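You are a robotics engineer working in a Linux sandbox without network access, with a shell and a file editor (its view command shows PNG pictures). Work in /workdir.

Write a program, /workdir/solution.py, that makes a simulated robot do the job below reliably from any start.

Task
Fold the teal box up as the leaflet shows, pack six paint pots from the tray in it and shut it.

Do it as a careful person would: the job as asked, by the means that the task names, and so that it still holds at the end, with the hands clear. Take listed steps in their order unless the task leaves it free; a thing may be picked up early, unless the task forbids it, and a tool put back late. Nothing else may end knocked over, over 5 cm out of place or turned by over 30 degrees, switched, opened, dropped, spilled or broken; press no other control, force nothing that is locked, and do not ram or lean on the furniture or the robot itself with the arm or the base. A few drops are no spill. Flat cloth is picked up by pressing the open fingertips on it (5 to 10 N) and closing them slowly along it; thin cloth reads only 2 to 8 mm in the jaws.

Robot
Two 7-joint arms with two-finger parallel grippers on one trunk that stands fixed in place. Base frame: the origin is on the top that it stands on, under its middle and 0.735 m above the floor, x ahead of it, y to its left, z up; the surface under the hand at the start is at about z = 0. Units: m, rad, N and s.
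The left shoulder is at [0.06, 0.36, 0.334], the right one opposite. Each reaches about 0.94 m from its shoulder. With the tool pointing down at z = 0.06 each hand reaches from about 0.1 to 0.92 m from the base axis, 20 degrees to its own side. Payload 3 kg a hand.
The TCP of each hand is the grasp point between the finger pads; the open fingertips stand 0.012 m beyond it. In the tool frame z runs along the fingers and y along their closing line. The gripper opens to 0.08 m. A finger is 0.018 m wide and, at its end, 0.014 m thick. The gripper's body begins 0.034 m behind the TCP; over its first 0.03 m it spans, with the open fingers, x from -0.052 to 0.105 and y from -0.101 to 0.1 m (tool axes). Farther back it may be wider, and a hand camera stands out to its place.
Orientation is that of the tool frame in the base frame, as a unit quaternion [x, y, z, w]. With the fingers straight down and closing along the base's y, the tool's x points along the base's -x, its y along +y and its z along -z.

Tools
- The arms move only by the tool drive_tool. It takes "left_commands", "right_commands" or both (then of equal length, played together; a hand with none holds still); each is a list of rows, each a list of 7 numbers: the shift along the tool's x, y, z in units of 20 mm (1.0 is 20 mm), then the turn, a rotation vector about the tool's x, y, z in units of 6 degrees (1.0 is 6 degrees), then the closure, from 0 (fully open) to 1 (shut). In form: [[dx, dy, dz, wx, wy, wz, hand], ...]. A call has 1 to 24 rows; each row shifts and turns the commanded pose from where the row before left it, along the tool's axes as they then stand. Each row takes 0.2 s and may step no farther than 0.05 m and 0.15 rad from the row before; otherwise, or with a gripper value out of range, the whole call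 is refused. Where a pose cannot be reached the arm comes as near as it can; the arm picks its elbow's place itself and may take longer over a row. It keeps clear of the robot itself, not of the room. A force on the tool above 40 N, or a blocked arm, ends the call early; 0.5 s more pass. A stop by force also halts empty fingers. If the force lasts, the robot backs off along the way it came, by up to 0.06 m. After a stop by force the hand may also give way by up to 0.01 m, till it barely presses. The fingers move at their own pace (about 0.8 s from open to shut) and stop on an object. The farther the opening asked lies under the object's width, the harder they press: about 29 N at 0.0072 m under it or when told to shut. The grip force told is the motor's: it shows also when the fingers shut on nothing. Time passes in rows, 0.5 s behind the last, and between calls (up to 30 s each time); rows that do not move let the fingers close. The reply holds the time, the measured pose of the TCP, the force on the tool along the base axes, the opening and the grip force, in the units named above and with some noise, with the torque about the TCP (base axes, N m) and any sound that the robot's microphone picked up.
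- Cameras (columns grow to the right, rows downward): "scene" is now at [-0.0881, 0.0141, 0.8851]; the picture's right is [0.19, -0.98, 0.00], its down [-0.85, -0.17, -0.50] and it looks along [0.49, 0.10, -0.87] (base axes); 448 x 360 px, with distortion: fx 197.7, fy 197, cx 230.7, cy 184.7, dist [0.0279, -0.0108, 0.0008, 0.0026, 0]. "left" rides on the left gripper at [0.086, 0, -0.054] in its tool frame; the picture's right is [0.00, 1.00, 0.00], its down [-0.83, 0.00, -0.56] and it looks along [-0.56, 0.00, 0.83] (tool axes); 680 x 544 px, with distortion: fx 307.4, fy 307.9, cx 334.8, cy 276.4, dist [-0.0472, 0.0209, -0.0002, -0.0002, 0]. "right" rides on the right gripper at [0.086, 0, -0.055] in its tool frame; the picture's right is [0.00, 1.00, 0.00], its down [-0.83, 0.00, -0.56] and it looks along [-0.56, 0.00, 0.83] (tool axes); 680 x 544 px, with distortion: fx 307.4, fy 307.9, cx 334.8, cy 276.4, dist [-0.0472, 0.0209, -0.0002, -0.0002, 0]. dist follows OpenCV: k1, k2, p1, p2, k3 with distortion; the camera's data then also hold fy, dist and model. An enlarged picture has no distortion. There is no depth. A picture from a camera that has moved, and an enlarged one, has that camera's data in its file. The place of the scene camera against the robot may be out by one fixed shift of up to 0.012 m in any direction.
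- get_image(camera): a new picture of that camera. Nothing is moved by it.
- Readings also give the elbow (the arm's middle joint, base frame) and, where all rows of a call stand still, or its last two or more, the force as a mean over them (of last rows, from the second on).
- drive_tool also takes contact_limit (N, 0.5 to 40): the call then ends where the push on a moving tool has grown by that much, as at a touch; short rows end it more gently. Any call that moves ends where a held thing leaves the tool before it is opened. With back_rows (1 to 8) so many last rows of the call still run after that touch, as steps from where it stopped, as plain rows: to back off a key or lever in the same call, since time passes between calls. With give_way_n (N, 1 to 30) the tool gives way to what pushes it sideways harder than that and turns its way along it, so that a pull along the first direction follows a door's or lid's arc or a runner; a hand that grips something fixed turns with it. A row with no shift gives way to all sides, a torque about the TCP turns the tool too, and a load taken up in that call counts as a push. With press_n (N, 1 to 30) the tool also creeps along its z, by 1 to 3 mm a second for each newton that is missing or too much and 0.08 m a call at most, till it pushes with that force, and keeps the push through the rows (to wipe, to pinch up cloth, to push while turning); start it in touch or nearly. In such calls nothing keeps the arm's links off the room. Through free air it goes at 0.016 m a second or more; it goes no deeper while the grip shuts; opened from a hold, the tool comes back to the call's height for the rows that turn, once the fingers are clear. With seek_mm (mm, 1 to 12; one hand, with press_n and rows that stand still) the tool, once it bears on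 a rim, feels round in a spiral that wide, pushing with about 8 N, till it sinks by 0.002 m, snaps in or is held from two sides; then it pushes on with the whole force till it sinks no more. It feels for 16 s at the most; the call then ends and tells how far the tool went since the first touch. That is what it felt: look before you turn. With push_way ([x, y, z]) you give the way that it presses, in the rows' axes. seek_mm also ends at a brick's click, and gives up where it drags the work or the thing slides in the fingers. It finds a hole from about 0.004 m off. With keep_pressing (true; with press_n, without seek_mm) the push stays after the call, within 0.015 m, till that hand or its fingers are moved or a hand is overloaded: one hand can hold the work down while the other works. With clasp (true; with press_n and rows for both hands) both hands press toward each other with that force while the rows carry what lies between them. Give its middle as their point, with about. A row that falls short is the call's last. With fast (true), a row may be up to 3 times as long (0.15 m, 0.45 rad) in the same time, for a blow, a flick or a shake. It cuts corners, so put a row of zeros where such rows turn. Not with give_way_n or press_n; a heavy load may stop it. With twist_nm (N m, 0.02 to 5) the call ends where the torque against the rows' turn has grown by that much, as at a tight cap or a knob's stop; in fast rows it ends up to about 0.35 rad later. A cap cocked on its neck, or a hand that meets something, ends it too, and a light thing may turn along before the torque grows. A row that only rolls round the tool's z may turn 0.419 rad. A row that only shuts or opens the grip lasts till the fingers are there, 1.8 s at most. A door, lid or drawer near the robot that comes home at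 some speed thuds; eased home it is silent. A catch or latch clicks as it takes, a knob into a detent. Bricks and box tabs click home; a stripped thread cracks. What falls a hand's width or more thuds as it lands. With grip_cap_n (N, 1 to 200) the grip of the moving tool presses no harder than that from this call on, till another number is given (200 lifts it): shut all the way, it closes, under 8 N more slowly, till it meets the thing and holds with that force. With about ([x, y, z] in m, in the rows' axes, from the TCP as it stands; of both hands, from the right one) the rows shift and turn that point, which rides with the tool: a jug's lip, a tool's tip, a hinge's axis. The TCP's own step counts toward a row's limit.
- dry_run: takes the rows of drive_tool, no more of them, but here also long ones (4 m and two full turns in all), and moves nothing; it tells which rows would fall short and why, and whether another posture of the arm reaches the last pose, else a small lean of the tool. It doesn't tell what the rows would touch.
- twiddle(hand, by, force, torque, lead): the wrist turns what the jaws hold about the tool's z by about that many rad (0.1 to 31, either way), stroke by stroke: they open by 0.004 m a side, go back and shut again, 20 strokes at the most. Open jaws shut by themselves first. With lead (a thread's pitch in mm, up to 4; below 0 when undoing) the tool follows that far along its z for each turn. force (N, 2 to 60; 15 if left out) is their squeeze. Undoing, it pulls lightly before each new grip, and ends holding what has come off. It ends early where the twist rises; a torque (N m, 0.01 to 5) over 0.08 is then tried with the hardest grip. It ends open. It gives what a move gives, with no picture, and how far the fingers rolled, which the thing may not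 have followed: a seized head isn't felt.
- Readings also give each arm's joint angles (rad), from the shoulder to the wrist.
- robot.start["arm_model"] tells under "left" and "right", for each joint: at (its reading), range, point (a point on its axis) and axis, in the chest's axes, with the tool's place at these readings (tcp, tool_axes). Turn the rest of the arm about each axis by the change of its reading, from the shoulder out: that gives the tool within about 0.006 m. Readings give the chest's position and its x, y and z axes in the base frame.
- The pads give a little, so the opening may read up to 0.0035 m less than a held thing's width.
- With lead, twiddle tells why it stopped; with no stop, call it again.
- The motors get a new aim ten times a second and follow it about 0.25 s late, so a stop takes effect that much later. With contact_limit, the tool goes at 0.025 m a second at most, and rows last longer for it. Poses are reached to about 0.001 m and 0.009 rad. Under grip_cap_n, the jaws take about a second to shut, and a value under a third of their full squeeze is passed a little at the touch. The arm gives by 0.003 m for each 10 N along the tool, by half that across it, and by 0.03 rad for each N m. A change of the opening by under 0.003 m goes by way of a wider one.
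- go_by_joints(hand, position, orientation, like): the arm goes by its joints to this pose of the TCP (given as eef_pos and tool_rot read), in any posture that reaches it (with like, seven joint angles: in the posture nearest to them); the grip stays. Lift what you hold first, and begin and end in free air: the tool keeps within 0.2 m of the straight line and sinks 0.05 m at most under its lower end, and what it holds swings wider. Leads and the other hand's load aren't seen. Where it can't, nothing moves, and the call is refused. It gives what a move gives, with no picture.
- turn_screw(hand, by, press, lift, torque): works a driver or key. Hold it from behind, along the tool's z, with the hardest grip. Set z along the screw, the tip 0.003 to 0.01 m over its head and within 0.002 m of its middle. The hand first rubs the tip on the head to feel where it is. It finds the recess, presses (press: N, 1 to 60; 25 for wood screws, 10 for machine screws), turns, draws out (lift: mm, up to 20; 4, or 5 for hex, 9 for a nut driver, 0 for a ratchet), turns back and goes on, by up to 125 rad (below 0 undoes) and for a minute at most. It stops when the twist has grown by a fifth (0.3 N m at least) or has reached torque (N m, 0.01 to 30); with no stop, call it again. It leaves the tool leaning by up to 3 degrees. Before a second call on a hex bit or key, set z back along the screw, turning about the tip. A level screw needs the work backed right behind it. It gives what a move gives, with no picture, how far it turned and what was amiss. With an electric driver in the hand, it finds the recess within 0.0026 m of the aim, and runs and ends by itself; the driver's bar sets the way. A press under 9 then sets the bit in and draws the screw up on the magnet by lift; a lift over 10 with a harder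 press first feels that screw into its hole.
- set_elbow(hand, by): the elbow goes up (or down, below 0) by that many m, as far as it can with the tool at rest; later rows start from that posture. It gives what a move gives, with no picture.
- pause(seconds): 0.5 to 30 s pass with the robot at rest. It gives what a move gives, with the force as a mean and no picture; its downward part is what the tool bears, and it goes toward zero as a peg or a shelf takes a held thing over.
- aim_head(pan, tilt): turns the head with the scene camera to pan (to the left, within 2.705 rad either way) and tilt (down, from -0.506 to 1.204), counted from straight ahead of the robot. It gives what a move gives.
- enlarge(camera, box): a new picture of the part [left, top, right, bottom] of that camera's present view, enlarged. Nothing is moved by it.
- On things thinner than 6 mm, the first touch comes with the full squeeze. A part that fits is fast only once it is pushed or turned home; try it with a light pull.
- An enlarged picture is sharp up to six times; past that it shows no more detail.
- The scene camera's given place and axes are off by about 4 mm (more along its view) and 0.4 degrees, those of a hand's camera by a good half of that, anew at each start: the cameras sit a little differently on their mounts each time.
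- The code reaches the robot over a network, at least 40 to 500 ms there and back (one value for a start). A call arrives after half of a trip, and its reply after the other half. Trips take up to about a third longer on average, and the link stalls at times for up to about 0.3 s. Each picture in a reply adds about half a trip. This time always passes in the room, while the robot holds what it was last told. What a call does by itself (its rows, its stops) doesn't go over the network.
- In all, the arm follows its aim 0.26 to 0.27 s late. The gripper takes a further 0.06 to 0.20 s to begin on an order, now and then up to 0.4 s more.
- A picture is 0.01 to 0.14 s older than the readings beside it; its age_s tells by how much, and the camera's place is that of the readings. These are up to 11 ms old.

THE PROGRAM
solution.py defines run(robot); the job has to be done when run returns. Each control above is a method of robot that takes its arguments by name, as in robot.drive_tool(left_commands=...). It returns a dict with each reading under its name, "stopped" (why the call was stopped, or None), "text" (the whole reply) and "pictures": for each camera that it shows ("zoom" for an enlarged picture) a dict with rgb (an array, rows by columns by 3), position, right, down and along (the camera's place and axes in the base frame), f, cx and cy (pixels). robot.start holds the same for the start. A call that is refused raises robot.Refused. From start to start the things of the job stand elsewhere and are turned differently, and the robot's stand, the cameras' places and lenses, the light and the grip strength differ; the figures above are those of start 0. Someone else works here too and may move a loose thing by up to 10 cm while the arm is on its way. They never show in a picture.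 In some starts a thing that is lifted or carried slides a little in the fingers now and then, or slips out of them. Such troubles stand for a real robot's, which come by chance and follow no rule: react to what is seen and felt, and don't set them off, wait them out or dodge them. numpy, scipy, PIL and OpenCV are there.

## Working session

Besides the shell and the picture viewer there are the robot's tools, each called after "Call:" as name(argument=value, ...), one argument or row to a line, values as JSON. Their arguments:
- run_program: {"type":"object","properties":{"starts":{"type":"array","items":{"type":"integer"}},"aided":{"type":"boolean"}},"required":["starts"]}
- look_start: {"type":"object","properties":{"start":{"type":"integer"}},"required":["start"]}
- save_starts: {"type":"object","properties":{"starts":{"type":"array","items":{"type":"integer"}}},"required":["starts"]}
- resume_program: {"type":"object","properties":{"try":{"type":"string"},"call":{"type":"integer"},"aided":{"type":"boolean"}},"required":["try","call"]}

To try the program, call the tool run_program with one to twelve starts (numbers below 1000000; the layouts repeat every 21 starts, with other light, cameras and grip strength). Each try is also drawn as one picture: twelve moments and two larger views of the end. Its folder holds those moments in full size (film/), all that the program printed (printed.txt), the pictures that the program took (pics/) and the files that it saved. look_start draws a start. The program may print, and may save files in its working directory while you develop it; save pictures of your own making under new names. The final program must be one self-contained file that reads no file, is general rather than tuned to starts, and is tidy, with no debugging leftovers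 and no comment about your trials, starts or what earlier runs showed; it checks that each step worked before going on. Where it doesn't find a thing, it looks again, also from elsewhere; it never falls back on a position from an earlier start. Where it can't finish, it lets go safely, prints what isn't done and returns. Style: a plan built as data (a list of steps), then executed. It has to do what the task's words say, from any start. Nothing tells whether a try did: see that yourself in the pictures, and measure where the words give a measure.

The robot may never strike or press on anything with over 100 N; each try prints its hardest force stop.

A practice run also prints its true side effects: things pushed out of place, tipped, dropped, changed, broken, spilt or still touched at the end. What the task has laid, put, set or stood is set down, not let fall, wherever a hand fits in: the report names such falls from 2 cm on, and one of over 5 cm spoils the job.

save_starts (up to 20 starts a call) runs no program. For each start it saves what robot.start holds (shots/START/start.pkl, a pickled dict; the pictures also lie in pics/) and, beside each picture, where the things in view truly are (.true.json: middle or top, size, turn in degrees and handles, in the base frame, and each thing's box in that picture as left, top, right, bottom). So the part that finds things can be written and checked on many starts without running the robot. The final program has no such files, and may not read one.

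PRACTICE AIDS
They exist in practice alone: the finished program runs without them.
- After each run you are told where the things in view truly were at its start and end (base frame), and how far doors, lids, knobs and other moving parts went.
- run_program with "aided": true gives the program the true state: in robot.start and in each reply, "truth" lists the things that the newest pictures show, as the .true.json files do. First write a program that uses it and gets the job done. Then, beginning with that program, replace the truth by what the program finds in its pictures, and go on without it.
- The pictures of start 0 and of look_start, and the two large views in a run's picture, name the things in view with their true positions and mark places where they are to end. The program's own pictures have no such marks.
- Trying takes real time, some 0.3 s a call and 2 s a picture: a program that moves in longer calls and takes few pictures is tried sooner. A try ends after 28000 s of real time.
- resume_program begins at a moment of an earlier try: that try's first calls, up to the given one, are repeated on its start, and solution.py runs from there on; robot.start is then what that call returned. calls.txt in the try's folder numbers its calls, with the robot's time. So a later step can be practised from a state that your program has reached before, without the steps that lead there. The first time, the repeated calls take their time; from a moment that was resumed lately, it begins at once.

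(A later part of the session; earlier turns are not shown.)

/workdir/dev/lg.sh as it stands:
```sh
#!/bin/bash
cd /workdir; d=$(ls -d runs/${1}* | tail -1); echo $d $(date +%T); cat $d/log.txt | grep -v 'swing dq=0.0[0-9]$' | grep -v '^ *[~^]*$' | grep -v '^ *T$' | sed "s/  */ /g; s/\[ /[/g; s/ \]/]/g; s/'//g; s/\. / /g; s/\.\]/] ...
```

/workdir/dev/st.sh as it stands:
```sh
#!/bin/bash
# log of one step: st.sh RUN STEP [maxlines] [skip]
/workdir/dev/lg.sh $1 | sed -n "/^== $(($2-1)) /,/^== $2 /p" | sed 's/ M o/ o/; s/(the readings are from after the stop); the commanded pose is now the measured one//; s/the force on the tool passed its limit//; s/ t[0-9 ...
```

```bash
cd /workdir && cat src/70_moves.py
```

```text
# ---------------------------------------------------------------- the ways to make each move

AS_IT_IS = [{}]
HOVER = 85                      # height of the fingertips between moves
SKIM = 0.8                      # their height over the table when they catch a flat edge
DRAG_SPEED = 0.01               # m/s at which flat card slides without chattering
EAR_TURN = 143                  # degrees to which pinching jaws can turn an ear
POT_GRASP = 12                  # how far they reach down a pot
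POT_RELEASE = 45                # the gap to which they open inside the box
POT_CARRY = 95                  # height of a pot's lid on its way into the box
PACKING = [(-27, 39, 160), (-51, 2, 110), (-6, 1, 46), (-30, -36, 167), (40, 19, 120), (30, -24, 15)]


def spring_back(degrees):
    """Where a crease comes to rest after it was folded so far."""
    return max(0.0, 0.6 * (degrees - 15))


def above(p, height=HOVER + TIP):
    return np.array([p[0], p[1], height])


def lean_cost(lean):
    return 0.5 * (length(lean) / 30) ** 2


def hold_paths(area, states, rng, height=CARD, count=1500):
    """A fingertip presses somewhere on a rectangle of level card, clear of the panels in all the given states."""
    paths = []
    for _ in range(count):
        spot = np.append(rng.uniform(*area), height)
        lean = heading(rng.uniform(0, 360)) * rng.uniform(0, 32)
        R = pointing_down(rng.uniform(0, 360), lean)
        gap = WIDE_OPEN if abs(R[2, 1]) > 0.1 and rng.random() < 0.5 else 0
        p = spot - fingertip(R, -UP, gap)
        down = [Way(above(p, p[2] + HOVER), R, gap, folds=AS_IT_IS), Way(p + 30 * UP, R, gap, folds=AS_IT_IS),
                Way(p + 10 * UP, R, gap), Way(p + 3 * UP, R, gap, 0.02)]
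        paths.append(Path([down, [Way(p, R, gap, folds=states)]], lean_cost(lean), False))
    return paths


def view_paths(middle, closing):
    """The hand hovers high over a spot, turned to about a given bearing, for its camera's sake."""
    return [Path([[Way(above(middle + (x, y, 0), 190), pointing_down(closing + skew), folds=AS_IT_IS)]],
                 np.hypot(x, y) / 100 + abs(skew) / 50, False)
            for x, y, skew in itertools.product(range(-120, 121, 40), range(-120, 121, 40), (-20, 0, 20))]


def brace_paths(box):
    """The two fingertips come down on the two back ears and close, which draws both sides upright."""
    paths = []
    y = 73.2 + 45 * np.cos(np.radians(np.mean([box.folds[side + " back ear"] for side in HANDS])))
    for half, lean in itertools.product((0, 180), (0, 8, 15, 22, 30)):
        R = pointing_down(half, lean * Y)

        def at(z, gap, **more):
            return Way(np.array([0, y, z]) - TIP * R[:, 2], R, gap, **more)

        down = [at(HOVER, 80, folds=AS_IT_IS), at(63, 80)] + [at(z, gap, speed=0.012) for z, gap in np.linspace((54, 80), (41, 42), 10)]
        paths.append(Path([down, [at(43, 42, folds=AS_IT_IS)]], lean_cost(2 * lean * Y)))
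    return paths


def on_arc(panel, angle, radius, along, under):
    """A point at a radius from a flat-lying hinge, so far under the middle plane of the panel folded by angle."""
    R = turn(np.cross(panel.out, UP), angle)
    return panel.hinge + along * np.cross(panel.out, UP) + R @ (radius * panel.out - under * UP)


def facing(panel, skews, side_leans, out_leans):
    """Tool axes whose closing line points about across a hinge, each with its cost."""
    for half, skew, side, out in itertools.product((0, 180), skews, side_leans, out_leans):
        lean = side * np.cross(panel.out, UP) + out * panel.out
        yield pointing_down(bearing(panel.out) + half + skew, lean), lean_cost(lean) + 0.2 * bool(skew)


def places_along(name):
    return (-55, -25, 0, 25, 55) if "side" in name else (-15, 0, 15)


def pry_paths(name, to=65, bite=8):
    """A fingertip bites the free edge of a flat panel and leads it up around its hinge."""
    panel, paths = PANELS[name], []
    for (R, cost), along in itertools.product(facing(panel, (0,), (0, -15, 15, -28, 28), (0,)), places_along(name)):
        edge = fingertip(R, -panel.out - 0.5 * UP)
        under = CARD / 2 - SKIM - 2 * abs(R[2, 0]) - edge[2] + fingertip(R, -UP)[2]
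        low, free = (on_arc(panel, a, panel.reach + r, along, under) - edge for a, r in ((0, 7), (to - 15, 12)))
        down = [Way(above(low), R, folds=AS_IT_IS), Way(low + 10 * UP, R), Way(low + 3.5 * UP, R, 0, 0.02)]
        lift = [Way(on_arc(panel, a, panel.reach - bite, along, under) - edge, R, 0, 0.04 if a else 0.012,
                    [{name: a}] if a == to else None) for a in np.linspace(0, to, 10)]
        leave = [Way(free, R, 0, 0.05), Way(above(free), R, folds=AS_IT_IS)]
        paths.append(Path([down, [Way(low, R, 0, 0.005, AS_IT_IS)], lift[:1], lift[1:], leave], 1.5 * cost + (along / 80) ** 2))
    return paths


def sweep_paths(box, name, to):
    """A fingertip gets behind a half-raised panel, folds it well past upright and lets it come back."""
    panel, start, paths = PANELS[name], box.folds[name], []
    for (R, cost), along in itertools.product(facing(panel, (0, 45, 90, 135), (0, -22, 22), (0, 15)), places_along(name)):
        edge = fingertip(R, -panel.out - UP)

        def at(angle):
            if angle >= 90:
                return on_arc(panel, angle, panel.reach - 10, along, CARD / 2) - edge
            p = on_arc(panel, angle, panel.reach, along, CARD / 2) - 10 * UP - edge
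            return above(p, max(p[2], CARD - fingertip(R, -UP)[2]))

        first, last = at(start) + 14 * panel.out, at(spring_back(to) - 12)
        down = [Way(above(first), R, folds=AS_IT_IS), Way(first + 8 * UP, R), Way(first, R, 0, 0.02, AS_IT_IS)]
        fold = [Way(at(a), R, 0, 0.05 if i < 11 else 0.015, [{name: a}] if i in (6, 12) else None)
                for i, a in enumerate(np.linspace(start, to, 13))]
        back = [Way(at(a), R, 0, 0.06) for a in np.linspace(to, spring_back(to) - 12, 6)[1:]]
        paths.append(Path([down, fold, back, [Way(above(last + 10 * panel.out), R)]], cost))
    return paths


def ear_paths(box, name, to=EAR_TURN):
    """The jaws pinch an upright ear from above and turn it around its hinge."""
    panel, paths = PANELS[name], []
    start, rest = box.folds[name], spring_back(to)
    for half, lean in itertools.product((0, 180), (0, -12, 12)):
        def at(angle, gap, height=28, **more):
            R = turn(UP, angle * np.sign(panel.hinge[0] * panel.hinge[1]))
            tool = R @ pointing_down(half, lean * panel.out)
            return Way(above(panel.hinge + 46 * R @ panel.out, height) - TIP * tool[:, 2], tool, gap, **more)

        down = [at(start, 56, HOVER, folds=AS_IT_IS), at(start, 56, folds=AS_IT_IS)]
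        fold = [at(a, 0, folds=[{name: a}] if i % 4 == 3 else None) for i, a in enumerate(np.linspace(start, to, 25)[1:])]
        back = [at(a, 0) for a in np.linspace(to, rest, 11)[1:]]
        paths.append(Path([down, fold + back, [at(rest, 24, HOVER, folds=[{name: rest}])]], lean_cost(lean * X)))
    return paths


def clamp_paths(box, name):
    """The open jaws straddle a side and clamp its back ear flat against it, so that the ear stays in for good."""
    panel, paths = PANELS[name], []
    behind = panel.hinge[1] + panel.reach * max(np.cos(np.radians(box.folds[name])), 0) + 22
    for half, lean in itertools.product((0, 180), (0, -15, 15, -28, 28)):
        R = pointing_down(half, lean * Y)

        def at(y, gap, z=30, **more):
            return Way(np.array([panel.hinge[0], y, z]) - TIP * R[:, 2], R, gap, **more)

        down = [at(behind, 78, z, folds=AS_IT_IS) for z in (HOVER, 30)]
        fold = [at(y, gap, speed=0.05) for y, gap in ((58, 78), (52, 66), (47, 54), (43, 42), (40, 30), (38, 20), (38, 11))]
        fold[-1] = fold[-1]._replace(folds=[{name: 170}])
        paths.append(Path([down, fold, fold[-2::-1] + [at(88, 78), at(88, 78, HOVER, folds=AS_IT_IS)]], lean_cost(lean * Y)))
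    return paths


def rolled(*degrees):
    return dict(zip(("front wall", "wall top", "inner wall"), degrees))


LATCHED = rolled(90, 88, 92)
FRONT_UP = [    # leading edge of the fingertip (y, z) and the folds of the front's three creases
    (-180, 12, (0, 0, 25)), (-163, 38, (6, 6, 40)), (-138, 61, (20, 10, 50)), (-118, 70, (30, 10, 58)),
    (-100, 77, (45, 10, 58)), (-77, 80, (62, 10, 58)), (-55, 78, (78, 10, 58)), (-37, 73, (91, 10, 58))]
ROLL_OVER = [   # tip of the inner finger's pad (y, z), gap between the pads, outward lean of the hand and the folds
    (-152, 64, 46, 14, (45, 1, 28)), (-112, 73, 58, 28, (55, 6, 50)), (-72, 73, 58, 38, (80, 9, 55)),
    (-58, 69, 47, 38, (88, 9, 62)), (-46, 58, 40, 28, (90, 11, 82)), (-46, 48, 38, 10, (90, 13, 100)),
    (-50, 42, 34, 0, (90, 16, 110)), (-60, 42, 21, 0, (90, 22, 118)), (-72, 42, 0, 0, (90, 35, 124))]
PALM_CLEAR = 27.5   # height of the grasp point at which the palm is still just over the rolled wall
SEATING = [         # the gap between the pads at first and at last, and the palm's push
    (17, 17, None), (17, 17, 5), (6, 6, 3), (6, 6, 30), (6, 10, 30), (17, 17, 30), (6, 6, 16), (6, 6, 30), (6, 10, 30)]


def front_paths(dip):
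    """A fingertip gets behind the raised inner wall, pushes the whole front up against the ears and then dips."""
    paths = []
    for (R, cost), x in itertools.product(facing(PANELS["front wall"], (0, 90), (0, -15, 15), (0, 12, 24)), (-15, 0, 15)):
        def at(y, z, **more):
            return Way(np.array([x, y, z]) - fingertip(R, Y - UP), R, **more)

        down = [at(-196, z, folds=AS_IT_IS) for z in (HOVER, 10)]
        push = [at(y, z, speed=0.05, folds=[rolled(*folds)] if i % 2 else None) for i, (y, z, folds) in enumerate(FRONT_UP)]
        push.append(push[-1]._replace(p=push[-1].p - dip * UP, folds=None))
        paths.append(Path([down, push, [at(-70, 84, speed=0.07), at(-140, 84, speed=0.07), at(-150, 115, folds=AS_IT_IS)]], cost))
    return paths


def roll_paths():
    """One finger pushes the inner wall over the ears and down, while the other, lower one backs the front wall."""
    paths = []
    for half, x in itertools.product((90, 270), (-12, 0, 12)):
        def at(y, z, gap, lean=0, **more):
            R = pointing_down(half, -lean * Y)
            return Way(np.array([x, y, z]) - gap / 2 * turn(X, lean) @ Y - TIP * R[:, 2], R, gap, **more)

        down = [at(-185, z, 36, folds=AS_IT_IS) for z in (110, 56)]
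        over = [at(*row, speed=0.04 if i < 3 else 0.02, folds=[rolled(*folds)] if i in (2, 3, 6) else None)
                for i, (*row, folds) in enumerate(ROLL_OVER)]
        paths.append(Path([down, over, [at(-55, HOVER, 36, folds=[LATCHED])]], abs(x) / 100))
    return paths


def raise_paths(to=68):
    """The jaws pinch a standing wing and swing the lid up around the foot of the back wall."""
    paths, hinge = [], PANELS["back wall"].hinge
    for x, y, half, lean in itertools.product((-79.5, 79.5), (200, 220), (0, 180), (26, 34, 42)):
        tool = pointing_down(half, lean * Y)

        def at(angle, gap, back=0, **more):
            R = turn(X, angle)
            return Way(hinge + R @ ((x, y, 33) - back * tool[:, 2] - hinge), R @ tool, gap, 0.08, **more)

        rest = spring_back(to)
        down = [at(0, 40, back, folds=AS_IT_IS) for back in (70, 0)]
        up = [at(a, 0, folds=[{"back wall": a}] if i % 6 == 5 else None) for i, a in enumerate(np.linspace(0, to, 19)[1:])]
        back = [at(a, 0) for a in np.linspace(to, rest, 9)[1:]]
        paths.append(Path([down, up + back, [at(rest, 30, 70, folds=[{"back wall": rest}])]], abs(lean - 34) / 40))
    return paths


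# Swing of the lid from flat (0) to shut (180), the rear fingertip's distance from its end, lean, gap and the flap's fold.
LID_OVER = [(20, 7, 50, 80, 59), (50, 17, 47, 80, 59), (65, 24, 42, 80, 59), (80, 28, 34, 80, 59), (92, 30, 27, 80, 59),
            (104, 30, 20, 80, 59), (116, 30, 15, 80, 59), (128, 30, 12, 80, 59), (142, 30, 9, 80, 59), (156, 30, 6, 80, 59)]
FLAP_IN = [(156, 40, 6, 64, 59), (156, 40, -2, 64, 59), (156, 39, -7, 58, 72), (157, 38, -11, 51, 85),
           (157, 37, -14, 42, 98), (158, 36, -16, 33, 112), (162, 36, -20, 33, 112), (166, 35, -23, 33, 110)]
LID_DOWN = [(168, 33, -10, 56, 100), (172, 33, 0, 56, 97), (176, 33, 4, 56, 94), (179.5, 33, 4, 56, 90)]


def lid_folds(swing, flap):
    """How a swing of the lid is shared between its two creases."""
    back = np.interp(swing, (0, 30, 85, 115, 180), (0, 30, 76, 89, 90))
    return {"back wall": back, "lid": swing - back, "lid flap": flap}


def steady_paths(rng, count=1200):
    """A fingertip presses on an end of the front wall, from outside so that the lid and its flap can come down."""
    paths, states = [], [lid_folds(swing, 30) for swing in range(114, 157, 6)] + [lid_folds(156, 59), lid_folds(160, 85)]
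    for _ in range(count):
        side = rng.choice((-1, 1))
        lean = heading(side * rng.uniform(20, 90) - 90) * rng.uniform(20, 55)
        R = pointing_down(rng.uniform(0, 360), lean)
        p = np.array([side * 78, RIM_Y, RIM_HEIGHT]) - fingertip(R, -UP)
        down = [Way(p + 60 * UP, R, folds=AS_IT_IS), Way(p + 10 * UP, R), Way(p + 3 * UP, R, 0, 0.02)]
        paths.append(Path([down, [Way(p + 7 * UP, R, folds=states)]], lean_cost(lean / 2), False))
    return paths


def shut_paths(box):
    """The rear finger pushes the lid over and down, and the front finger tucks the flap in behind the front wall."""
    paths, start = [], box.folds["back wall"] + box.folds["lid"]
    swings = np.linspace(start, LID_OVER[-1][0], 13)
    rows = np.column_stack([swings] + [np.interp(swings, *np.array(LID_OVER).T[[0, k]]) for k in range(1, 5)])
    for x, half, side in itertools.product((-40, -20, 0, 20, 40), (90, 270), (0, -10, 10, -20, 20)):
        def at(swing, back, lean, gap, flap, off=(0, 0, 0), speed=0.07, checked=False):
            R, t = Box(0, 0, 0, lid_folds(swing, flap)).frames()["lid"]
            tool = turn(X, -lean) @ pointing_down(half, side * X)
            along = R @ Y if swing > 90 - lean else turn(X, -lean) @ UP
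            tip = R @ (x, 270.5, 0) + t - back * along + off
            p = tip - TIP * tool[:, 2] - gap / 2 * tool[:, 1] * np.sign(tool[1, 1])
            return Way(p, tool, gap, speed, [lid_folds(swing, flap)] if checked else None)

        down = [at(*rows[0], off=off, checked=True) for off in ((0, 40, 80), (0, 30, 10), (0, 8, -4))]
        over = [at(*row, checked=i % 4 == 0) for i, row in enumerate(rows)]
        tuck, shut = ([at(*row, speed=0.02, checked=row is table[-1]) for row in table] for table in (FLAP_IN, LID_DOWN))
        leave = [at(*LID_DOWN[-1], off=(0, 0, 60), checked=True)]
        paths.append(Path([down, over, tuck, shut, leave], lean_cost(2 * side * X) + abs(x) / 200))
    return paths


def next_spot(packed, rng):
    """Where the next pot goes and the jaws' bearing there, in the roomiest packing of all that are still to come."""
    jaws, tips = corners(finger_blocks(POT_RELEASE)) * (1, 1, 0), finger_blocks(POT_RELEASE)[[0, 3]]

    def gaps(spots):
        places, found = [np.append(place[:2], 0) for place in packed], []
        for x, y, closing in spots.reshape(-1, 3):
            place, R = np.array([x, y, 0]), turn(UP, closing - 90)
            others = np.reshape(places, (-1, 3)) - place
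            found += [INSIDE - abs(place + jaws @ R.T).max(0)[:2], INSIDE - POT_RADIUS - 8 - abs(place[:2]),
                      length(others) - 2 * POT_RADIUS - 1, *(block_distance(others @ R, *tip) - POT_RADIUS for tip in tips)]
            places.append(place)
        return np.concatenate(found)

    def improved(spots):
        return optimize.minimize(lambda v: -v[-1], np.append(spots, 0), method="SLSQP", options={"maxiter": 30, "ftol": 0.01},
                                 constraints={"type": "ineq", "fun": lambda v: gaps(v[:-1]) - v[-1]}).x[:-1]

    best = improved(PACKING[len(packed):])
    for _ in range(15):
        if gaps(best).min() < 2:
            guess = rng.uniform((-50, -38, 0), (50, 38, 180), (POTS - len(packed), 3))
            best = max(best, improved(guess), key=lambda spots: gaps(spots).min())
    return best[:3]


def pot_paths(lid, goal, bearings, leans=(0, -10, 10)):
    """The jaws take a pot by its lid, lift it just over the walls and set it down, turned to one of some bearings."""
    paths = []
    for take, put, lean, gap in itertools.product(range(0, 360, 20), bearings, leans, (60, 48)):
        def at(top, closing, gap, speed=0.12, folds=AS_IT_IS):
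            R = pointing_down(closing) @ turn(Y, lean)
            return Way(top - (POT_GRASP + 8) * UP - (TIP + 8) * R[:, 2], R, gap, speed, folds)

        start, end, twist = above(lid, POT_CARRY), above(goal, POT_CARRY), wrap(put - take)
        across = [at(start + s * (end - start), take + s * twist, 2 * POT_RADIUS) for s in (0, 0.33, 0.67, 1)]
        paths.append(Path([[at(start, take, gap), at(lid, take, gap, 0.06)],
                           across + [at(goal + 10 * UP, put, 2 * POT_RADIUS, 0.06, None)],
                           [at(goal, put, POT_RELEASE, 0.01)], [at(end, put, POT_RELEASE, folds=None)]],
                          abs(lean) / 20 + abs(twist) / 400 + (60 - gap) / 12, False))
    return paths


def taken_along(boxes, way):
    """A tool pose that goes along with the box to each of its later places, in the frame of the first."""
    return [way._replace(p=boxes[0].local(box.world(way.p)), R=boxes[0].axes.T @ box.axes @ way.R) for box in boxes[1:]]


def drag_paths(boxes, rng, count=500):
    """Both open fingertips press on flat card and take it through a series of places.

    The table rubs at the corners of the panel pressed on, so the card turns along best under tips near those.
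    """
    first, last = boxes[0], boxes[-1]
    flat = [PANELS[name].outline[:, :2] for name, (R, _) in first.frames().items() if R[2, 2] > 0.999 and len(PANELS[name].outline) == 4]
    low, high = np.array([np.sort(outline, axis=0)[1:3] for outline in flat]).swapaxes(0, 1)
    twist, paths = np.radians(abs(last.place[2] - first.place[2])), []
    while len(paths) < count:
        R, p = pointing_down(rng.uniform(0, 360)), np.append(rng.uniform(low.min(0), high.max(0)), CARD)
        tips = p + np.outer((-1, 1), R[:, 1]) * (WIDE_OPEN + FINGER_THICKNESS) / 2
        inside = np.minimum(tips[:, None, :2] - low, high - tips[:, None, :2]).min(2)
        if inside.max(1).min() < 12:
            continue
        on = inside.argmax(1)
        spread = ((tips[:, :2] - low[on]) * (high[on] - tips[:, :2])).sum(1) * twist ** 2
        slip = np.mean(spread / (spread + (length(last.world(tips) - first.world(tips)) / MM) ** 2 + 1))
        lean = rng.choice((-7, 7, -20, 20))
        R = R @ turn(Y, lean)
        p = p - fingertip(R, -UP)
        down = [Way(above(p), R, WIDE_OPEN, folds=AS_IT_IS), Way(p + 10 * UP, R, WIDE_OPEN),
                Way(p + 3 * UP, R, WIDE_OPEN, 0.02, AS_IT_IS)]
        along = taken_along(boxes, Way(p, R, WIDE_OPEN, DRAG_SPEED, AS_IT_IS))
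        paths.append(Path([down, along, taken_along(boxes, down[0])[-1:]], 5 * slip + lean_cost(lean * X), False))
    return paths


def carry_paths(boxes):
    """The jaws pinch a standing wall and slide the box through a series of places."""
    first, paths = boxes[0], []
    walls = [PANELS[name] for name in ("left side", "right side") if first.folds[name] > 55]
    if first.folds["wall top"] > 70:
        walls.append(PANELS["front wall"]._replace(hinge=-73.2 * Y))
    for wall, along in itertools.product(walls, (-30, 0, 30)):
        for R, cost in facing(wall, (0,), (0, -18, 18), (0,)):
            p = above(wall.hinge + along * np.cross(wall.out, UP), 28) - TIP * R[:, 2]
            down = [Way(q, R, 56, folds=AS_IT_IS) for q in (above(p), p)]
            slide = taken_along(boxes, Way(p, R, 0, 0.07, AS_IT_IS))
            paths.append(Path([down, slide, taken_along(boxes, Way(above(p), R, 40, folds=AS_IT_IS))[-1:]], cost))
    return paths
```

```bash
cd /workdir && cat src/30_box.py | sed -n 1,110p; cat dev/shut.py
```

```text
# ---------------------------------------------------------------- the box and the things around it
# Box frame: origin under the middle of the base, x to the right side, y toward the lid.

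CARD = 3.2
INSIDE = np.array([82.4, 68.4])             # half the room between the folded walls
RIM_Y, RIM_HEIGHT = -73.3, 54.5             # top of the folded front wall
POTS, POT_RADIUS, POT_HEIGHT, TRAY_FLOOR = 6, 19, 27, 4
LID_HEIGHT = (TRAY_FLOOR + POT_HEIGHT) * MM
TRAY_SIZE = np.array([0.22, 0.15, 0.012])
LEAFLET_SIZE, LEAFLET_SLANT = np.array([0.42, 0.193, 0.265]), 0.14
TABLE_LEFT = 0.5                            # beyond this y the card may overhang the table
SQUARE = np.array([(-1, -1, 0), (1, -1, 0), (1, 1, 0), (-1, 1, 0)])
TABLE_CORNERS = (0.22, 0.07, 0) + SQUARE * (0.36, 0.48, 0)      # of the part of the table that is searched
PLACE_SCALE = np.array([1, 1, 0.003])       # makes a turn of the box comparable with a shift

Panel = namedtuple("Panel", "parent hinge out reach outline")


def cut_blank():
    """The panels as they lie flat: the middle of each hinge, the way out to the free edge and the outline."""
    panels = {}

    def add(name, parent, hinge, out, outline):
        outline = np.array([(*corner, CARD / 2) for corner in outline])
        hinge, out = np.array([*hinge, CARD / 2]), np.array([*out, 0.0])
        panels[name] = Panel(parent, hinge, out, ((outline - hinge) @ out).max(), outline)

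    def across(name, parent, out, half):
        add(name, parent, (0, half[0][1]), (0, out), half + [(-x, y) for x, y in half[::-1]])

    across("base", None, 1, [(84, -76.5), (84, 76.5)])
    across("front wall", "base", -1, [(84, -76.5), (84, -127.5)])
    across("wall top", "front wall", -1, [(84, -127.5), (82, -134)])
    across("inner wall", "wall top", -1, [(80, -134), (77.5, -182)])
    across("back wall", "base", 1, [(83.5, 76.5), (83.5, 127.5)])
    across("lid", "back wall", 1, [(79.5, 127.5), (79.5, 270.5)])
    across("lid flap", "lid", 1, [(73, 270.5), (62, 312.5)])
    wing = [(79.5, 133), (88, 135), (97, 142), (107, 156), (114, 167), (121.5, 182), (121.5, 247), (79.5, 263)]
    ear = [(87, 73.2), (87, 131), (123, 131), (132.5, 112), (132.5, 73.2)]
    for side, sx in (("left", -1), ("right", 1)):
        add(f"{side} side", "base", (84 * sx, 0), (sx, 0),
            [(sx * x, y) for x, y in ((84, -73.2), (134.5, -73.2), (134.5, 73.2), (84, 73.2))])
        add(f"{side} lid wing", "lid", (79.5 * sx, 214.5), (sx, 0), [(sx * x, y) for x, y in wing])
        for end, sy in (("front", -1), ("back", 1)):
            add(f"{side} {end} ear", f"{side} side", (84 * sx, 73.2 * sy), (0, sy), [(sx * x, sy * y) for x, y in ear])
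    return panels


PANELS = cut_blank()


def along_outline(outline, spacing):
    return np.concatenate([np.linspace(a, b, int(np.ceil(length(b - a) / spacing)), endpoint=False)
                           for a, b in zip(outline, np.roll(outline, -1, 0))])


def cover(outline):
    middle = outline.mean(0)
    return np.concatenate([along_outline(middle + (outline - middle) * scale, spacing)
                           for scale, spacing in ((1, 8), (0.6, 15), (0.25, 20))])


PANEL_POINTS = {name: cover(panel.outline) for name, panel in PANELS.items()}

# A tool pose to pass. If it names the states that the box may then be in, the planner checks it.
Way = namedtuple("Way", "p R gap speed folds", defaults=(0, 0.12, None))


class Box:
    """Where the box lies and how far each crease is folded, in degrees."""

    def __init__(self, x, y, yaw, folds=()):
        self.place = np.array([x, y, yaw], float)
        self.origin, self.axes = np.array([x, y, 0.0]), turn(UP, yaw)
        self.folds = {**dict.fromkeys(PANELS, 0), **dict(folds)}

    def moved(self, place):
        return Box(*place, self.folds)

    def folded(self, folds):
        return Box(*self.place, {**self.folds, **folds})

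    def world(self, points):
        return self.origin + np.asarray(points) * MM @ self.axes.T

    def local(self, points):
        return (points - self.origin) @ self.axes / MM

    def placed(self, ways):
        return [way._replace(p=self.world(way.p), R=self.axes @ way.R) for way in ways]

    def frames(self):
        frames = {}
        for name, panel in PANELS.items():
            R, t = frames.get(panel.parent, (np.eye(3), np.zeros(3)))
            turned = R @ turn((panel.out[1], -panel.out[0], 0), self.folds[name])
            frames[name] = turned, R @ panel.hinge + t - turned @ panel.hinge
        return frames

    def points(self):
        frames = self.frames()
        return self.world(np.concatenate([p @ frames[name][0].T + frames[name][1] for name, p in PANEL_POINTS.items()]))

    def gone(self, other):
        """How far the farthest corner of the blank has to go to lie as the other does."""
        ends = [(x, y, 0) for x in (-84, 84) for y in (-182, 312)]
        return length(self.world(ends) - other.world(ends)).max()

exec(open('/workdir/dev/env.py').read())
for d in sys.argv[1:]:
    R=recs(d); F={}; b=None; k=0
    f=glob.glob('runs/'+d+'*')[0]+'/states.txt'; S=[eval(l) for l in open(f)] if os.path.exists(f) else []
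    n0=S[27][0] if len(S)>27 else 0
    print(d)
    for n in sorted(R):
        name,kw,r=R[n]
        if not isinstance(r,dict): continue
        now={}
        for t in r.get('truth') or []:
            if 'now' in t: now[t['name'][9:]]=t['now']
            if t['name']=='teal box': b=Box(*t['centre'][:2],t['yaw']); tilt=t['tilt']
        if n<=n0 or name!='drive_tool': continue
        k+=1
        if k<5 or k>18: continue
        h='left' if 'left_commands' in kw else 'right'; f=np.array(r.get(h+'_mean force',r[h+'_force']))@b.axes; p=b.local(np.array(r[h+'_eef_pos']))
        print(n,h[0],'%.0f %.0f %.0f'%tuple(p),'F%.0f %.0f %.0f'%tuple(f),'o%.0f h%.0f'%(r[h+'_opening']*1e3,r[OTHER[h]+'_force'][2]),'|',*['%.0f'%now[x] if x in now else '-' for x in ('back wall','lid','lid flap','left lid wing','right lid wing')],'t%d'%tilt if tilt else '')
```

```bash
cd /workdir && sed -i 's/S\[27\]\[0\] if len(S)>27/S[26][0] if len(S)>26/' dev/shut.py && python3 dev/shut.py 091_start44 091_start59 091_start66 091_start74 091_start72
```

```text
091_start44
886 l 39 115 191 F1 1 1 o80 h13 | - 9 56 - 90 
887 l 40 -64 116 F-0 -0 1 o80 h11 | - 66 56 91 90 
888 l 40 -47 112 F-0 1 2 o64 h11 | - 65 56 91 90 
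889 l 40 -48 108 F1 1 0 o64 h12 | - 65 62 91 90 
890 l 40 -47 106 F0 0 1 o58 h11 | - 68 70 91 90 
891 l 40 -46 103 F0 -0 1 o51 h11 | - 72 75 91 90 
892 l 41 -43 103 F-1 -3 2 o43 h11 | - 72 90 91 90 
893 l 41 -44 102 F-2 -3 2 o33 h12 | - 73 104 90 90 
894 l 41 -47 94 F-0 -3 1 o34 h11 | - 77 103 90 89 
895 l 40 -51 85 F-0 -3 1 o34 h14 | - 80 101 90 89 
896 r -88 -66 70 F-0 1 4 o0 h1 | - 80 98 90 89 
897 l 40 -52 85 F-0 -0 0 o69 h4 | - 80 95 90 89 
898 l 39 -52 291 F1 -1 0 o69 h4 | - 80 94 90 - 
899 r -89 -66 158 F-0 -0 0 o0 h0 | - - 58 90 - 
091_start59
837 r -29 -73 42 F-0 0 0 o40 h0 | 18 - - - - 
838 r -28 -75 97 F-0 0 -0 o40 h-0 | 18 - - - - 
847 r 91 -67 128 F0 -0 0 o0 h0 | - -1 57 88 - 
848 l -36 281 173 F-0 0 -0 o80 h0 | - -1 57 88 - 
853 r 91 -66 71 F-1 0 1 o0 h0 | - - 57 88 - 
854 r 92 -65 68 F0 1 6 o0 h-1 | - - 57 88 - 
855 l -39 115 192 F-1 1 0 o80 h11 | - 9 57 88 - 
856 l -39 -61 116 F-0 0 1 o80 h11 | - 65 57 88 87 
857 l -39 -45 112 F0 0 1 o64 h11 | - 64 57 88 87 
858 l -39 -46 108 F0 -0 0 o64 h11 | - 65 63 88 87 
859 l -39 -45 106 F-0 0 -0 o58 h11 | - 69 71 88 87 
860 l -38 -44 102 F0 -0 1 o51 h11 | - 72 79 88 87 
861 l -40 -42 103 F-1 -2 0 o43 h11 | - 72 94 88 87 
862 l -38 -40 102 F-0 0 1 o34 h12 | - 72 112 88 87 
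091_start66
897 l -0 -74 39 F0 -1 -0 o56 h0 | - - - - - 
898 l -0 -74 39 F-0 -0 0 o9 h-0 | - - - - - 
899 l -0 -73 41 F-0 0 -2 o9 h-0 | - - - - - t1
900 l -0 -73 41 F-0 -0 -0 o40 h0 | - - - - - 
901 l -2 -73 98 F1 -0 1 o40 h1 | - - - - - 
910 r 91 -67 128 F0 0 0 o0 h1 | - -1 56 89 - 
911 l -39 280 174 F-0 -0 -0 o80 h0 | - -1 56 89 - 
916 r 92 -66 71 F-1 1 0 o0 h0 | - - 56 89 - 
917 r 93 -66 67 F1 1 5 o0 h0 | - - 56 89 - 
918 l -39 113 192 F-1 1 0 o80 h12 | - 9 56 89 - 
919 l -37 -63 116 F-0 1 1 o80 h13 | - 65 56 89 89 
920 l -37 -46 112 F1 1 1 o64 h12 | - 65 56 89 89 
921 l -37 -48 107 F-1 0 0 o64 h12 | - 66 61 89 89 
922 l -38 -47 105 F-1 -0 0 o58 h13 | - 69 68 89 89 
091_start74
758 l 41 -63 117 F0 -0 1 o80 h12 | - 64 58 92 89 
759 l 41 -47 112 F1 -0 1 o64 h11 | - 64 58 92 89 
760 l 41 -49 107 F-0 1 0 o64 h12 | - 65 62 92 89 
761 l 41 -47 106 F0 -0 0 o58 h11 | - 67 73 92 89 
762 l 41 -46 102 F0 0 0 o51 h11 | - 72 77 92 89 
763 l 41 -44 103 F-0 -2 1 o42 h11 | - 73 90 92 89 
764 l 42 -44 101 F2 -3 2 o34 h11 | - 74 102 91 89 
765 l 43 -48 93 F-1 -1 1 o34 h12 | - 77 101 91 89 
766 l 42 -51 88 F-3 2 9 o34 h13 | - 79 100 91 89 
767 r -82 -67 79 F-0 2 -5 o0 h10 | - 79 99 89 89 t2
768 r -104 -87 103 F0 0 1 o0 h0 | - 81 93 - 89 
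769 l 42 -54 85 F0 0 1 o70 h1 | - 81 93 - 89 
770 l 42 -55 290 F0 -0 0 o70 h-0 | - 81 93 88 - 
771 r -104 -87 161 F0 -0 -0 o0 h-0 | - 81 93 88 - 
091_start72
765 l 39 -63 116 F-0 -1 1 o80 h11 | - 65 58 89 87 
766 l 39 -45 112 F0 -0 0 o64 h12 | - 64 58 89 87 
767 l 40 -47 108 F-0 0 0 o64 h11 | - 65 63 89 87 
768 l 40 -45 105 F0 1 0 o58 h11 | - 68 71 89 87 
769 l 40 -45 102 F-1 -1 1 o51 h11 | - 72 79 89 87 
770 l 40 -41 103 F0 -2 0 o43 h11 | - 73 94 89 87 
771 l 40 -41 102 F-2 -4 3 o34 h10 | - 73 110 89 87 
772 l 40 -45 94 F1 -3 2 o34 h11 | - 76 109 89 87 
773 l 40 -48 85 F-1 -1 2 o34 h11 | - 80 106 89 88 
774 r -77 -83 76 F-0 0 -0 o0 h2 | - 80 106 - 88 
775 r -103 -86 106 F0 1 1 o0 h0 | - 80 106 - 88 
776 l 40 -61 69 F-0 -0 1 o56 h0 | - 92 87 - 88 
777 l 40 -60 129 F0 -0 0 o56 h-1 | - 92 87 89 - 
781 l 41 -61 290 F-0 -0 0 o56 h-1 | - 92 87 89 - 
```

```bash
cd /workdir && dev/st.sh 091_start60 20 30; dev/st.sh 091_start61 20 30; dev/st.sh 091_start66 27 28
```

```text
== 19 crease the right back ear call 639 real 1576 cpu 98
 opt r c1.00 p[-53 -62] cam179 lean[-5 -10] gap0
 opt l c1.10 p[80 218] cam90 lean[-0 29] gap0
645 l [79.2 259.1 91.1] F [-0.2 -0.2 -0.1] o39.5 h0
 V649 a0.89 n406 d0.5 [373 118 -1] e[1.2 -0.5 -0] WT=89(+8) 
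650 r [-53.6 -61.5 72.8] F [-0.1 -0 -0.9] o0.3 h1
651 r [-53.5 -60.1 67.8] F [-3 -1 10.6] o0.3 h-0
652 l [79.9 219.3 32.7] F [-0.1 -0.1 0.7] o39.5 h-0
653 l [79.4 218.6 32.2] F [-0.2 -0.3 0.4] o2.8 h3
654 l [78.9 164.8 120.4] F [-0.3 -0.1 0.2] o2.8 h0
655 l [78.6 182.2 104.8] F [0.1 -0.7 0.2] o2.8 h-0
656 l [78.7 182.2 104.7] F [0.3 -0.2 0] o29.9 h-0
657 l [80.1 185.5 174.3] F [-0.1 0.1 0.1] o29.9 h-0
658 r [-54.6 -62.1 134.7] F [-0.2 1.3 0.1] o0.3 h0
 V661 a0.84 n424 d0.5 [374 105 -1] e[1.2 -0.3 0.3] WT=89(+8) BW=7(+7) LID=0(-11) 
!! Trying to raise the back wall: the back wall stands at only 7 degrees
662 l [79.9 197.9 174.3] F [0.2 -0 -0.1] o69.9 h-0
663 r [-54.4 -49.6 159.9] F [-0.1 -0.2 0] o0.3 h-0
 V670 a0.89 n220 d1.0 [374 106 -1] e[0.6 0.4 -0.3] WT=89(+8) BW=6(+8) LID=0(-11) FLAP=62(+5) 
 pots True [[-189, -182], [-209, -248], [-229, -315], [-124, -201], [-144, -268], [-164, -334]] [1 1.6 2.7 1.5 2.3 2.1]
 BETTER?
!! Trying to raise the back wall: the arms reach it nowhere
 V676 a0.90 n235 d1.0 [374 107 -1] e[0.7 0.5 -0.3] WT=89(+8) BW=6(+8) LID=0(-11) 
 pots True [[-189, -182], [-209, -248], [-229, -315], [-124, -201], [-144, -268], [-164, -334]] [1 1.6 2.7 1.5 2.3 2.1]
 BETTER?
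!! Trying to raise the back wall: the arms reach it nowhere
 V682 a0.90 n237 d1.0 [374 107 -1] e[0.7 0.5 -0.3] WT=89(+8) BW=6(+8) LID=0(-11) 
 pots True [[-189, -182], [-209, -248], [-229, -315], [-125, -201], [-144, -268], [-164, -334]] [1 1.6 2.7 1.5 2.3 2.1]
 BETTER?
!! Trying to raise the back wall: the arms reach it nowhere
== 19 crease the right back ear call 659 real 1534 cpu 99
 opt r c1.07 p[-42 -75] cam-116 lean[-7 -8] gap0
 opt l c0.41 p[80 218] cam90 lean[-0 29] gap0
664 r [-41.6 -75.9 153.8] F [0.1 0 0.2] o0.0 h0
665 l [79.5 259.4 91.2] F [-0.2 -0.1 0] o40.5 h0
 V669 a0.85 n399 d0.6 [373 117 -3] e[0.7 0.6 0] 
670 r [-43.2 -76 71.6] F [-0.5 -0.9 -0.8] o0.0 h-0
671 r [-43.5 -74.8 66.4] F [-1.1 -1.9 10.8] o0.0 h-0
672 l [81.2 219.1 33.3] F [-0.9 -0.1 0.2] o40.5 h14
673 l [81 218.8 33.4] F [-0.7 -0.5 0.5] o2.7 h15
674 l [79.6 165.1 120.5] F [-0.3 -1.1 -0.4] o2.7 h14
675 l [78.5 182.1 106.3] F [0.1 -1.2 -0.5] o2.7 h14
676 l [78.9 182.1 105.2] F [-0.3 -0.4 -0.2] o29.7 h14
677 l [79.2 185.9 176.3] F [0.5 0.2 0.1] o29.7 h17
678 r [-42.6 -77.8 145.5] F [-0.2 0.8 0] o0.0 h-0
 V681 a0.89 n421 d0.5 [372 118 -3] e[0.9 0.7 0.1] BW=18(+18) 
== 20 raise the back wall call 681 real 1574 cpu 101
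== 26 pack pot 6 call 873 real 3475 cpu 714
 BETTER?
 BETTER [0.364 0.123 -2.567]
 opt r c0.60 p[-25 -73] cam180 lean[-0 -0] gap0
876 r [-30.1 -72.9 97.5] F [-0.1 -0.1 -0.4] o55.8 h-0
 V880 a0.92 n329 d0.5 [304 117 -2] e[1.1 -0.4 0.1] 
881 r [-30.6 -73.6 42.3] F [-0 0.4 -0.3] o55.8 h-0 stopped in row 4 (right hand):  at 40 N 
!! Trying to shut the lid: stopped in row 4 (right hand):  at 40 N 
882 r [-30.8 -73.3 160.2] F [-0.5 -0.1 0.6] o55.8 h-0
 V888 a0.92 n292 d0.7 [304 118 -2] e[0.9 0 0] 
 pots True [[-52, 2], [-31, -36], [-27, 38], [-8, 1], [29, -24], [37, 17]] [0.7 0.5 0.1 0.5 0.8 0.9]
 BETTER?
 BETTER [0.339 0.048 -23.15]
 opt l c0.50 p[1 -79] cam-2 lean[-0 -0] gap0
893 l [0.6 -73.5 96.9] F [0 -0 -0.2] o55.8 h0
 V896 a0.85 n226 d0.6 [302 118 -2] e[-0.6 -0.3 -0.2] 
897 l [0.1 -73.1 38.6] F [0.2 -0.7 -0.5] o55.8 h0
898 l [0 -73.1 38.7] F [-0 -0.1 0] o9.4 h-0
899 l [12.1 -138.3 40.9] F [-0.2 0.2 -1.7] o9.4 h-0
900 l [12.1 -138.3 41] F [-0.2 -0 -0.3] o40.5 h-0
901 l [10.2 -137.9 98.2] F [0.9 -0.4 0.6] o40.5 h1
 V903 a0.83 n149 d1.1 [340 46 -23] e[0.6 0.2 0] 
 opt r c0.54 p[90 -67] cam-54 lean[22 -34] gap0
 opt l c0.93 p[-40 240] cam180 lean[-0 44] gap80
910 r [90 -67.3 128] F [0.1 0 0.1] o0.1 h0
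911 l [-39.6 279.5 174.1] F [-0.1 -0.1 -0] o80.0 h-0
 V915 a0.88 n612 d0.4 [340 47 -23] e[0.9 0.9 0.1] 
916 r [90.8 -67 70.9] F [-0.7 0.7 0.3] o0.1 h0
```

```bash
cd /workdir && dev/lg.sh 091_start66 | tail -12 | cut -c1-150; dev/lg.sh 091_start59 | sed -n '/^== 25/,$p' | grep -v '^8[4-6][0-9] ' | cut -c1-170 | head -50;  dev/lg.sh 091_start59 | grep '^86[2-9] '| cut -c1-100
```

```text
928 t1438 r [90.7 -66.9 74.3] F [0.9 0.1 -0.2] M o0.1 h1
929 t1438 r [106.2 -90.3 101.9] F [0.4 -0.5 -0.8] M o0.1 h1
930 t1441 l [-38.8 -60.6 69.6] F [0.3 -0.5 1.6] M o55.9 h0
931 t1442 l [-39.3 -59.9 128.3] F [0.2 -0.1 0] M o56.2 h0
 V934 a0.76 n233 d0.6 [342 47 -24] e[1.2 0.6 0] BW=89(+71) LID=97(+5) FLAP=90(+2) 
== 27 shut the lid call 934 real 3822 cpu 904
935 t1445 l [-37.5 -62.5 290.8] F [-0.1 -0.1 -1.3] M o56.2 h-1
936 t1446 r [107.1 -89.2 154.3] F [0.2 0.4 0.1] M o0.1 h1
939 t1454 r swing dq=0.12
 V941 UNSURE a0.88 n130 d0.9 [341 47 -24] e[1.2 0.9 -0] BW=90(+71) LID=93 
 V942 a0.88 n133 d0.9 [341 47 -24] e[1.2 1 0] BW=90(+71) LID=92 
== 28 take the hands away and see that the box stays shut call 942 real 3832 cpu 904
== 25 pack pot 5 call 799 real 1913 cpu 250
 pots True [[-29, -36], [-50, 2], [-5, -2], [-26, 35], [40, 18], [-102, -378]] [0.7 0.6 0.9 0.8 0.4 1.6]
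 opt l c1.01 p[-102 -378] cam50 lean[-0 -0] gap38
806 t1139 l [-102.5 -377.8 95] F [-0.1 -0.1 0] M o59.9 h-0
 V808 a0.82 n61 d1.6 [318 139 -2] e[1.6 1.3 0.2] WT=89(+10) IW=93(-6) 
 pots True [[-103, -380], [-29, -37], [-50, 2], [-5, -3], [-27, 34], [39, 17]] [0.7 0.7 0.6 0.9 0.8 0.4]
810 t1143 l [-103 -379.8 30.2] F [0.1 0.4 0] M o59.9 h0
811 t1145 l [-102.9 -379.8 30.3] F [0.2 0.2 0.3] M o36.9 h0
812 t1146 l [-103.3 -379.9 94] F [-0.7 0.8 -0.5] M o36.9 h1
813 t1150 l [29.3 -26.2 95] F [-1.3 0.4 -0.4] M o36.9 h-0
 V816 a0.86 n219 d0.9 [317 138 -2] e[1.2 0.4 -0.1] WT=89(+9) IW=93(-6) 
817 t1152 l [30.3 -26.7 39.9] F [0.1 0.1 -1.1] M o36.9 h1
818 t1154 l [30.6 -26.8 30.1] F [0.7 0.2 -0.6] M o36.9 h-1
819 t1155 l [30.5 -26.8 30.1] F [0.1 -0.1 -0.2] M o45.0 h0
820 t1156 l [29.6 -26.2 95.1] F [-0.3 -0.2 -0.4] M o45.0 h1
 V822 a0.89 n218 d0.8 [317 138 -2] e[1.2 0.4 -0] WT=89(+9) IW=93(-6) 
 pots True [[-26, 35], [40, 18], [-4, -2], [-50, 2], [31, -27], [-28, -36]] [1.1 0.3 1.1 0.8 0.3 0.9]
== 26 pack pot 6 call 825 real 1967 cpu 259
 BETTER?
 BETTER [0.358 0.079 -19.682]
 opt r c0.78 p[-28 -77] cam-1 lean[-0 -0] gap0
829 t1194 r [-30.1 -73 96.9] F [0.1 -0.2 0.1] M o55.9 h-0
 V833 a0.90 n276 d0.8 [317 137 -2] e[1.1 -0.3 -0.1] WT=89(+9) IW=93(-6) 
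834 t1195 r [-30.2 -72.4 42.1] F [-2.1 -1.2 4.8] M o55.5 h0
835 t1197 r [-29.3 -71.6 42.6] F [-0.1 0.3 6.2] M o9.0 h-0
836 t1200 r [-7.5 -116.5 42.3] F [-1.5 2.6 5.6] M o9.0 h-1
837 t1202 r [-7.5 -117 42.3] F [-0.2 0.1 0.2] M o40.3 h0
838 t1203 r [-7.7 -118.6 97.3] F [0.1 0.3 -0.5] M o40.3 h-0
 V841 a0.82 n338 d0.8 [357 81 -20] e[0.6 0.5 -0.2] WT=89(+12) IW=93(-9) 
 opt r c0.71 p[90 -67] cam-47 lean[24 -29] gap0
 opt l c0.98 p[-40 240] cam180 lean[-0 44] gap80
 V852 a0.87 n609 d0.4 [357 82 -19] e[0.6 1.2 -0] WT=89(+12) IW=93(-9) 
!! Trying to shut the lid: stopped in row 11 (left hand): the force on the tool passed its limit at 48 N (the readings are from after the stop); the commanded pose is now
 V877 a0.85 n132 d0.9 [358 81 -20] e[1.3 1.6 0.2] WT=89(+13) IW=93(-10) BW=89(+2) LID=85 FLAP=90 
 pots False [[-93, 65], [-25, 69], [-61, 37], [-105, 27], [-20, 24], [-73, -3]] [1.9 0.3 1.1 2.2 1.3 0.9]
 pots False [[-93, 65], [-25, 69], [-61, 37], [-105, 27], [-20, 24], [-73, -3]] [1.9 0.3 1.1 2.2 1.3 0.9]
 opt l c0.29 p[-80 -284] cam180 lean[-0 -0] gap0
885 t1278 l [-79.5 -284.3 190] F [-0.2 -0.2 0.3] M o0.0 h-0
 pots False [[-93, 65], [-25, 69], [-61, 37], [-105, 27], [-20, 24], [-73, -3]] [1.9 0.3 1.1 2.2 1.3 0.9]
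 opt r c1.42 p[-40 -164] cam180 lean[-0 -0] gap0
 pots False [[-93, 65], [-25, 69], [-61, 37], [-105, 27], [-20, 24], [-73, -3]] [1.9 0.3 1.1 2.2 1.3 0.9]
 opt l c0.00 p[0 0] cam180 lean[-0 -0] gap0
 pots False [[-93, 65], [-25, 69], [-61, 37], [-105, 27], [-20, 24], [-73, -3]] [1.9 0.3 1.1 2.2 1.3 0.9]
 opt r c0.02 p[0 0] cam180 lean[-0 -0] gap0
 pots False [[-93, 65], [-25, 69], [-61, 37], [-105, 27], [-20, 24], [-73, -3]] [1.9 0.3 1.1 2.2 1.3 0.9]
 opt l c0.28 p[-80 -284] cam-0 lean[-0 -0] gap0
 pots False [[-93, 65], [-25, 69], [-61, 37], [-105, 27], [-20, 24], [-73, -3]] [1.9 0.3 1.1 2.2 1.3 0.9]
 opt r c1.33 p[-80 -164] cam-0 lean[-0 -0] gap0
 pots False [[-93, 65], [-25, 69], [-61, 37], [-105, 27], [-20, 24], [-73, -3]] [1.9 0.3 1.1 2.2 1.3 0.9]
 opt l c0.01 p[0 0] cam-0 lean[-0 -0] gap0
862 t1240 l [-39.9 -41 101.9] F [-0.4 0.2 1.1] M o34.5 h12
863 t1242 l [-39.8 -44.3 93] F [0 0 0.7] M o34.3 h11
864 t1243 l [-39.8 -47.4 85.6] F [0 -0.6 2.3] M o34.2 h12
865 t1244 r [90.2 -66.2 74.4] F [-0.7 -0.2 0] M o0.0 h1
866 t1244 r [106.5 -87 104.9] F [-0.5 0.2 0.4] M o0.0 h1
867 t1247 l [-39.5 -60.4 82.8] F [-1.3 -0.7 4.8] M o56.3 h0 stopped in row 11 (left hand): the force
868 t1250 l [-39.7 -57.7 288.8] F [0.1 -0.8 -0.4] M o56.4 h0
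869 t1251 r [107.6 -87.1 159.5] F [1.1 -0 0.3] M o0.0 h-0
```

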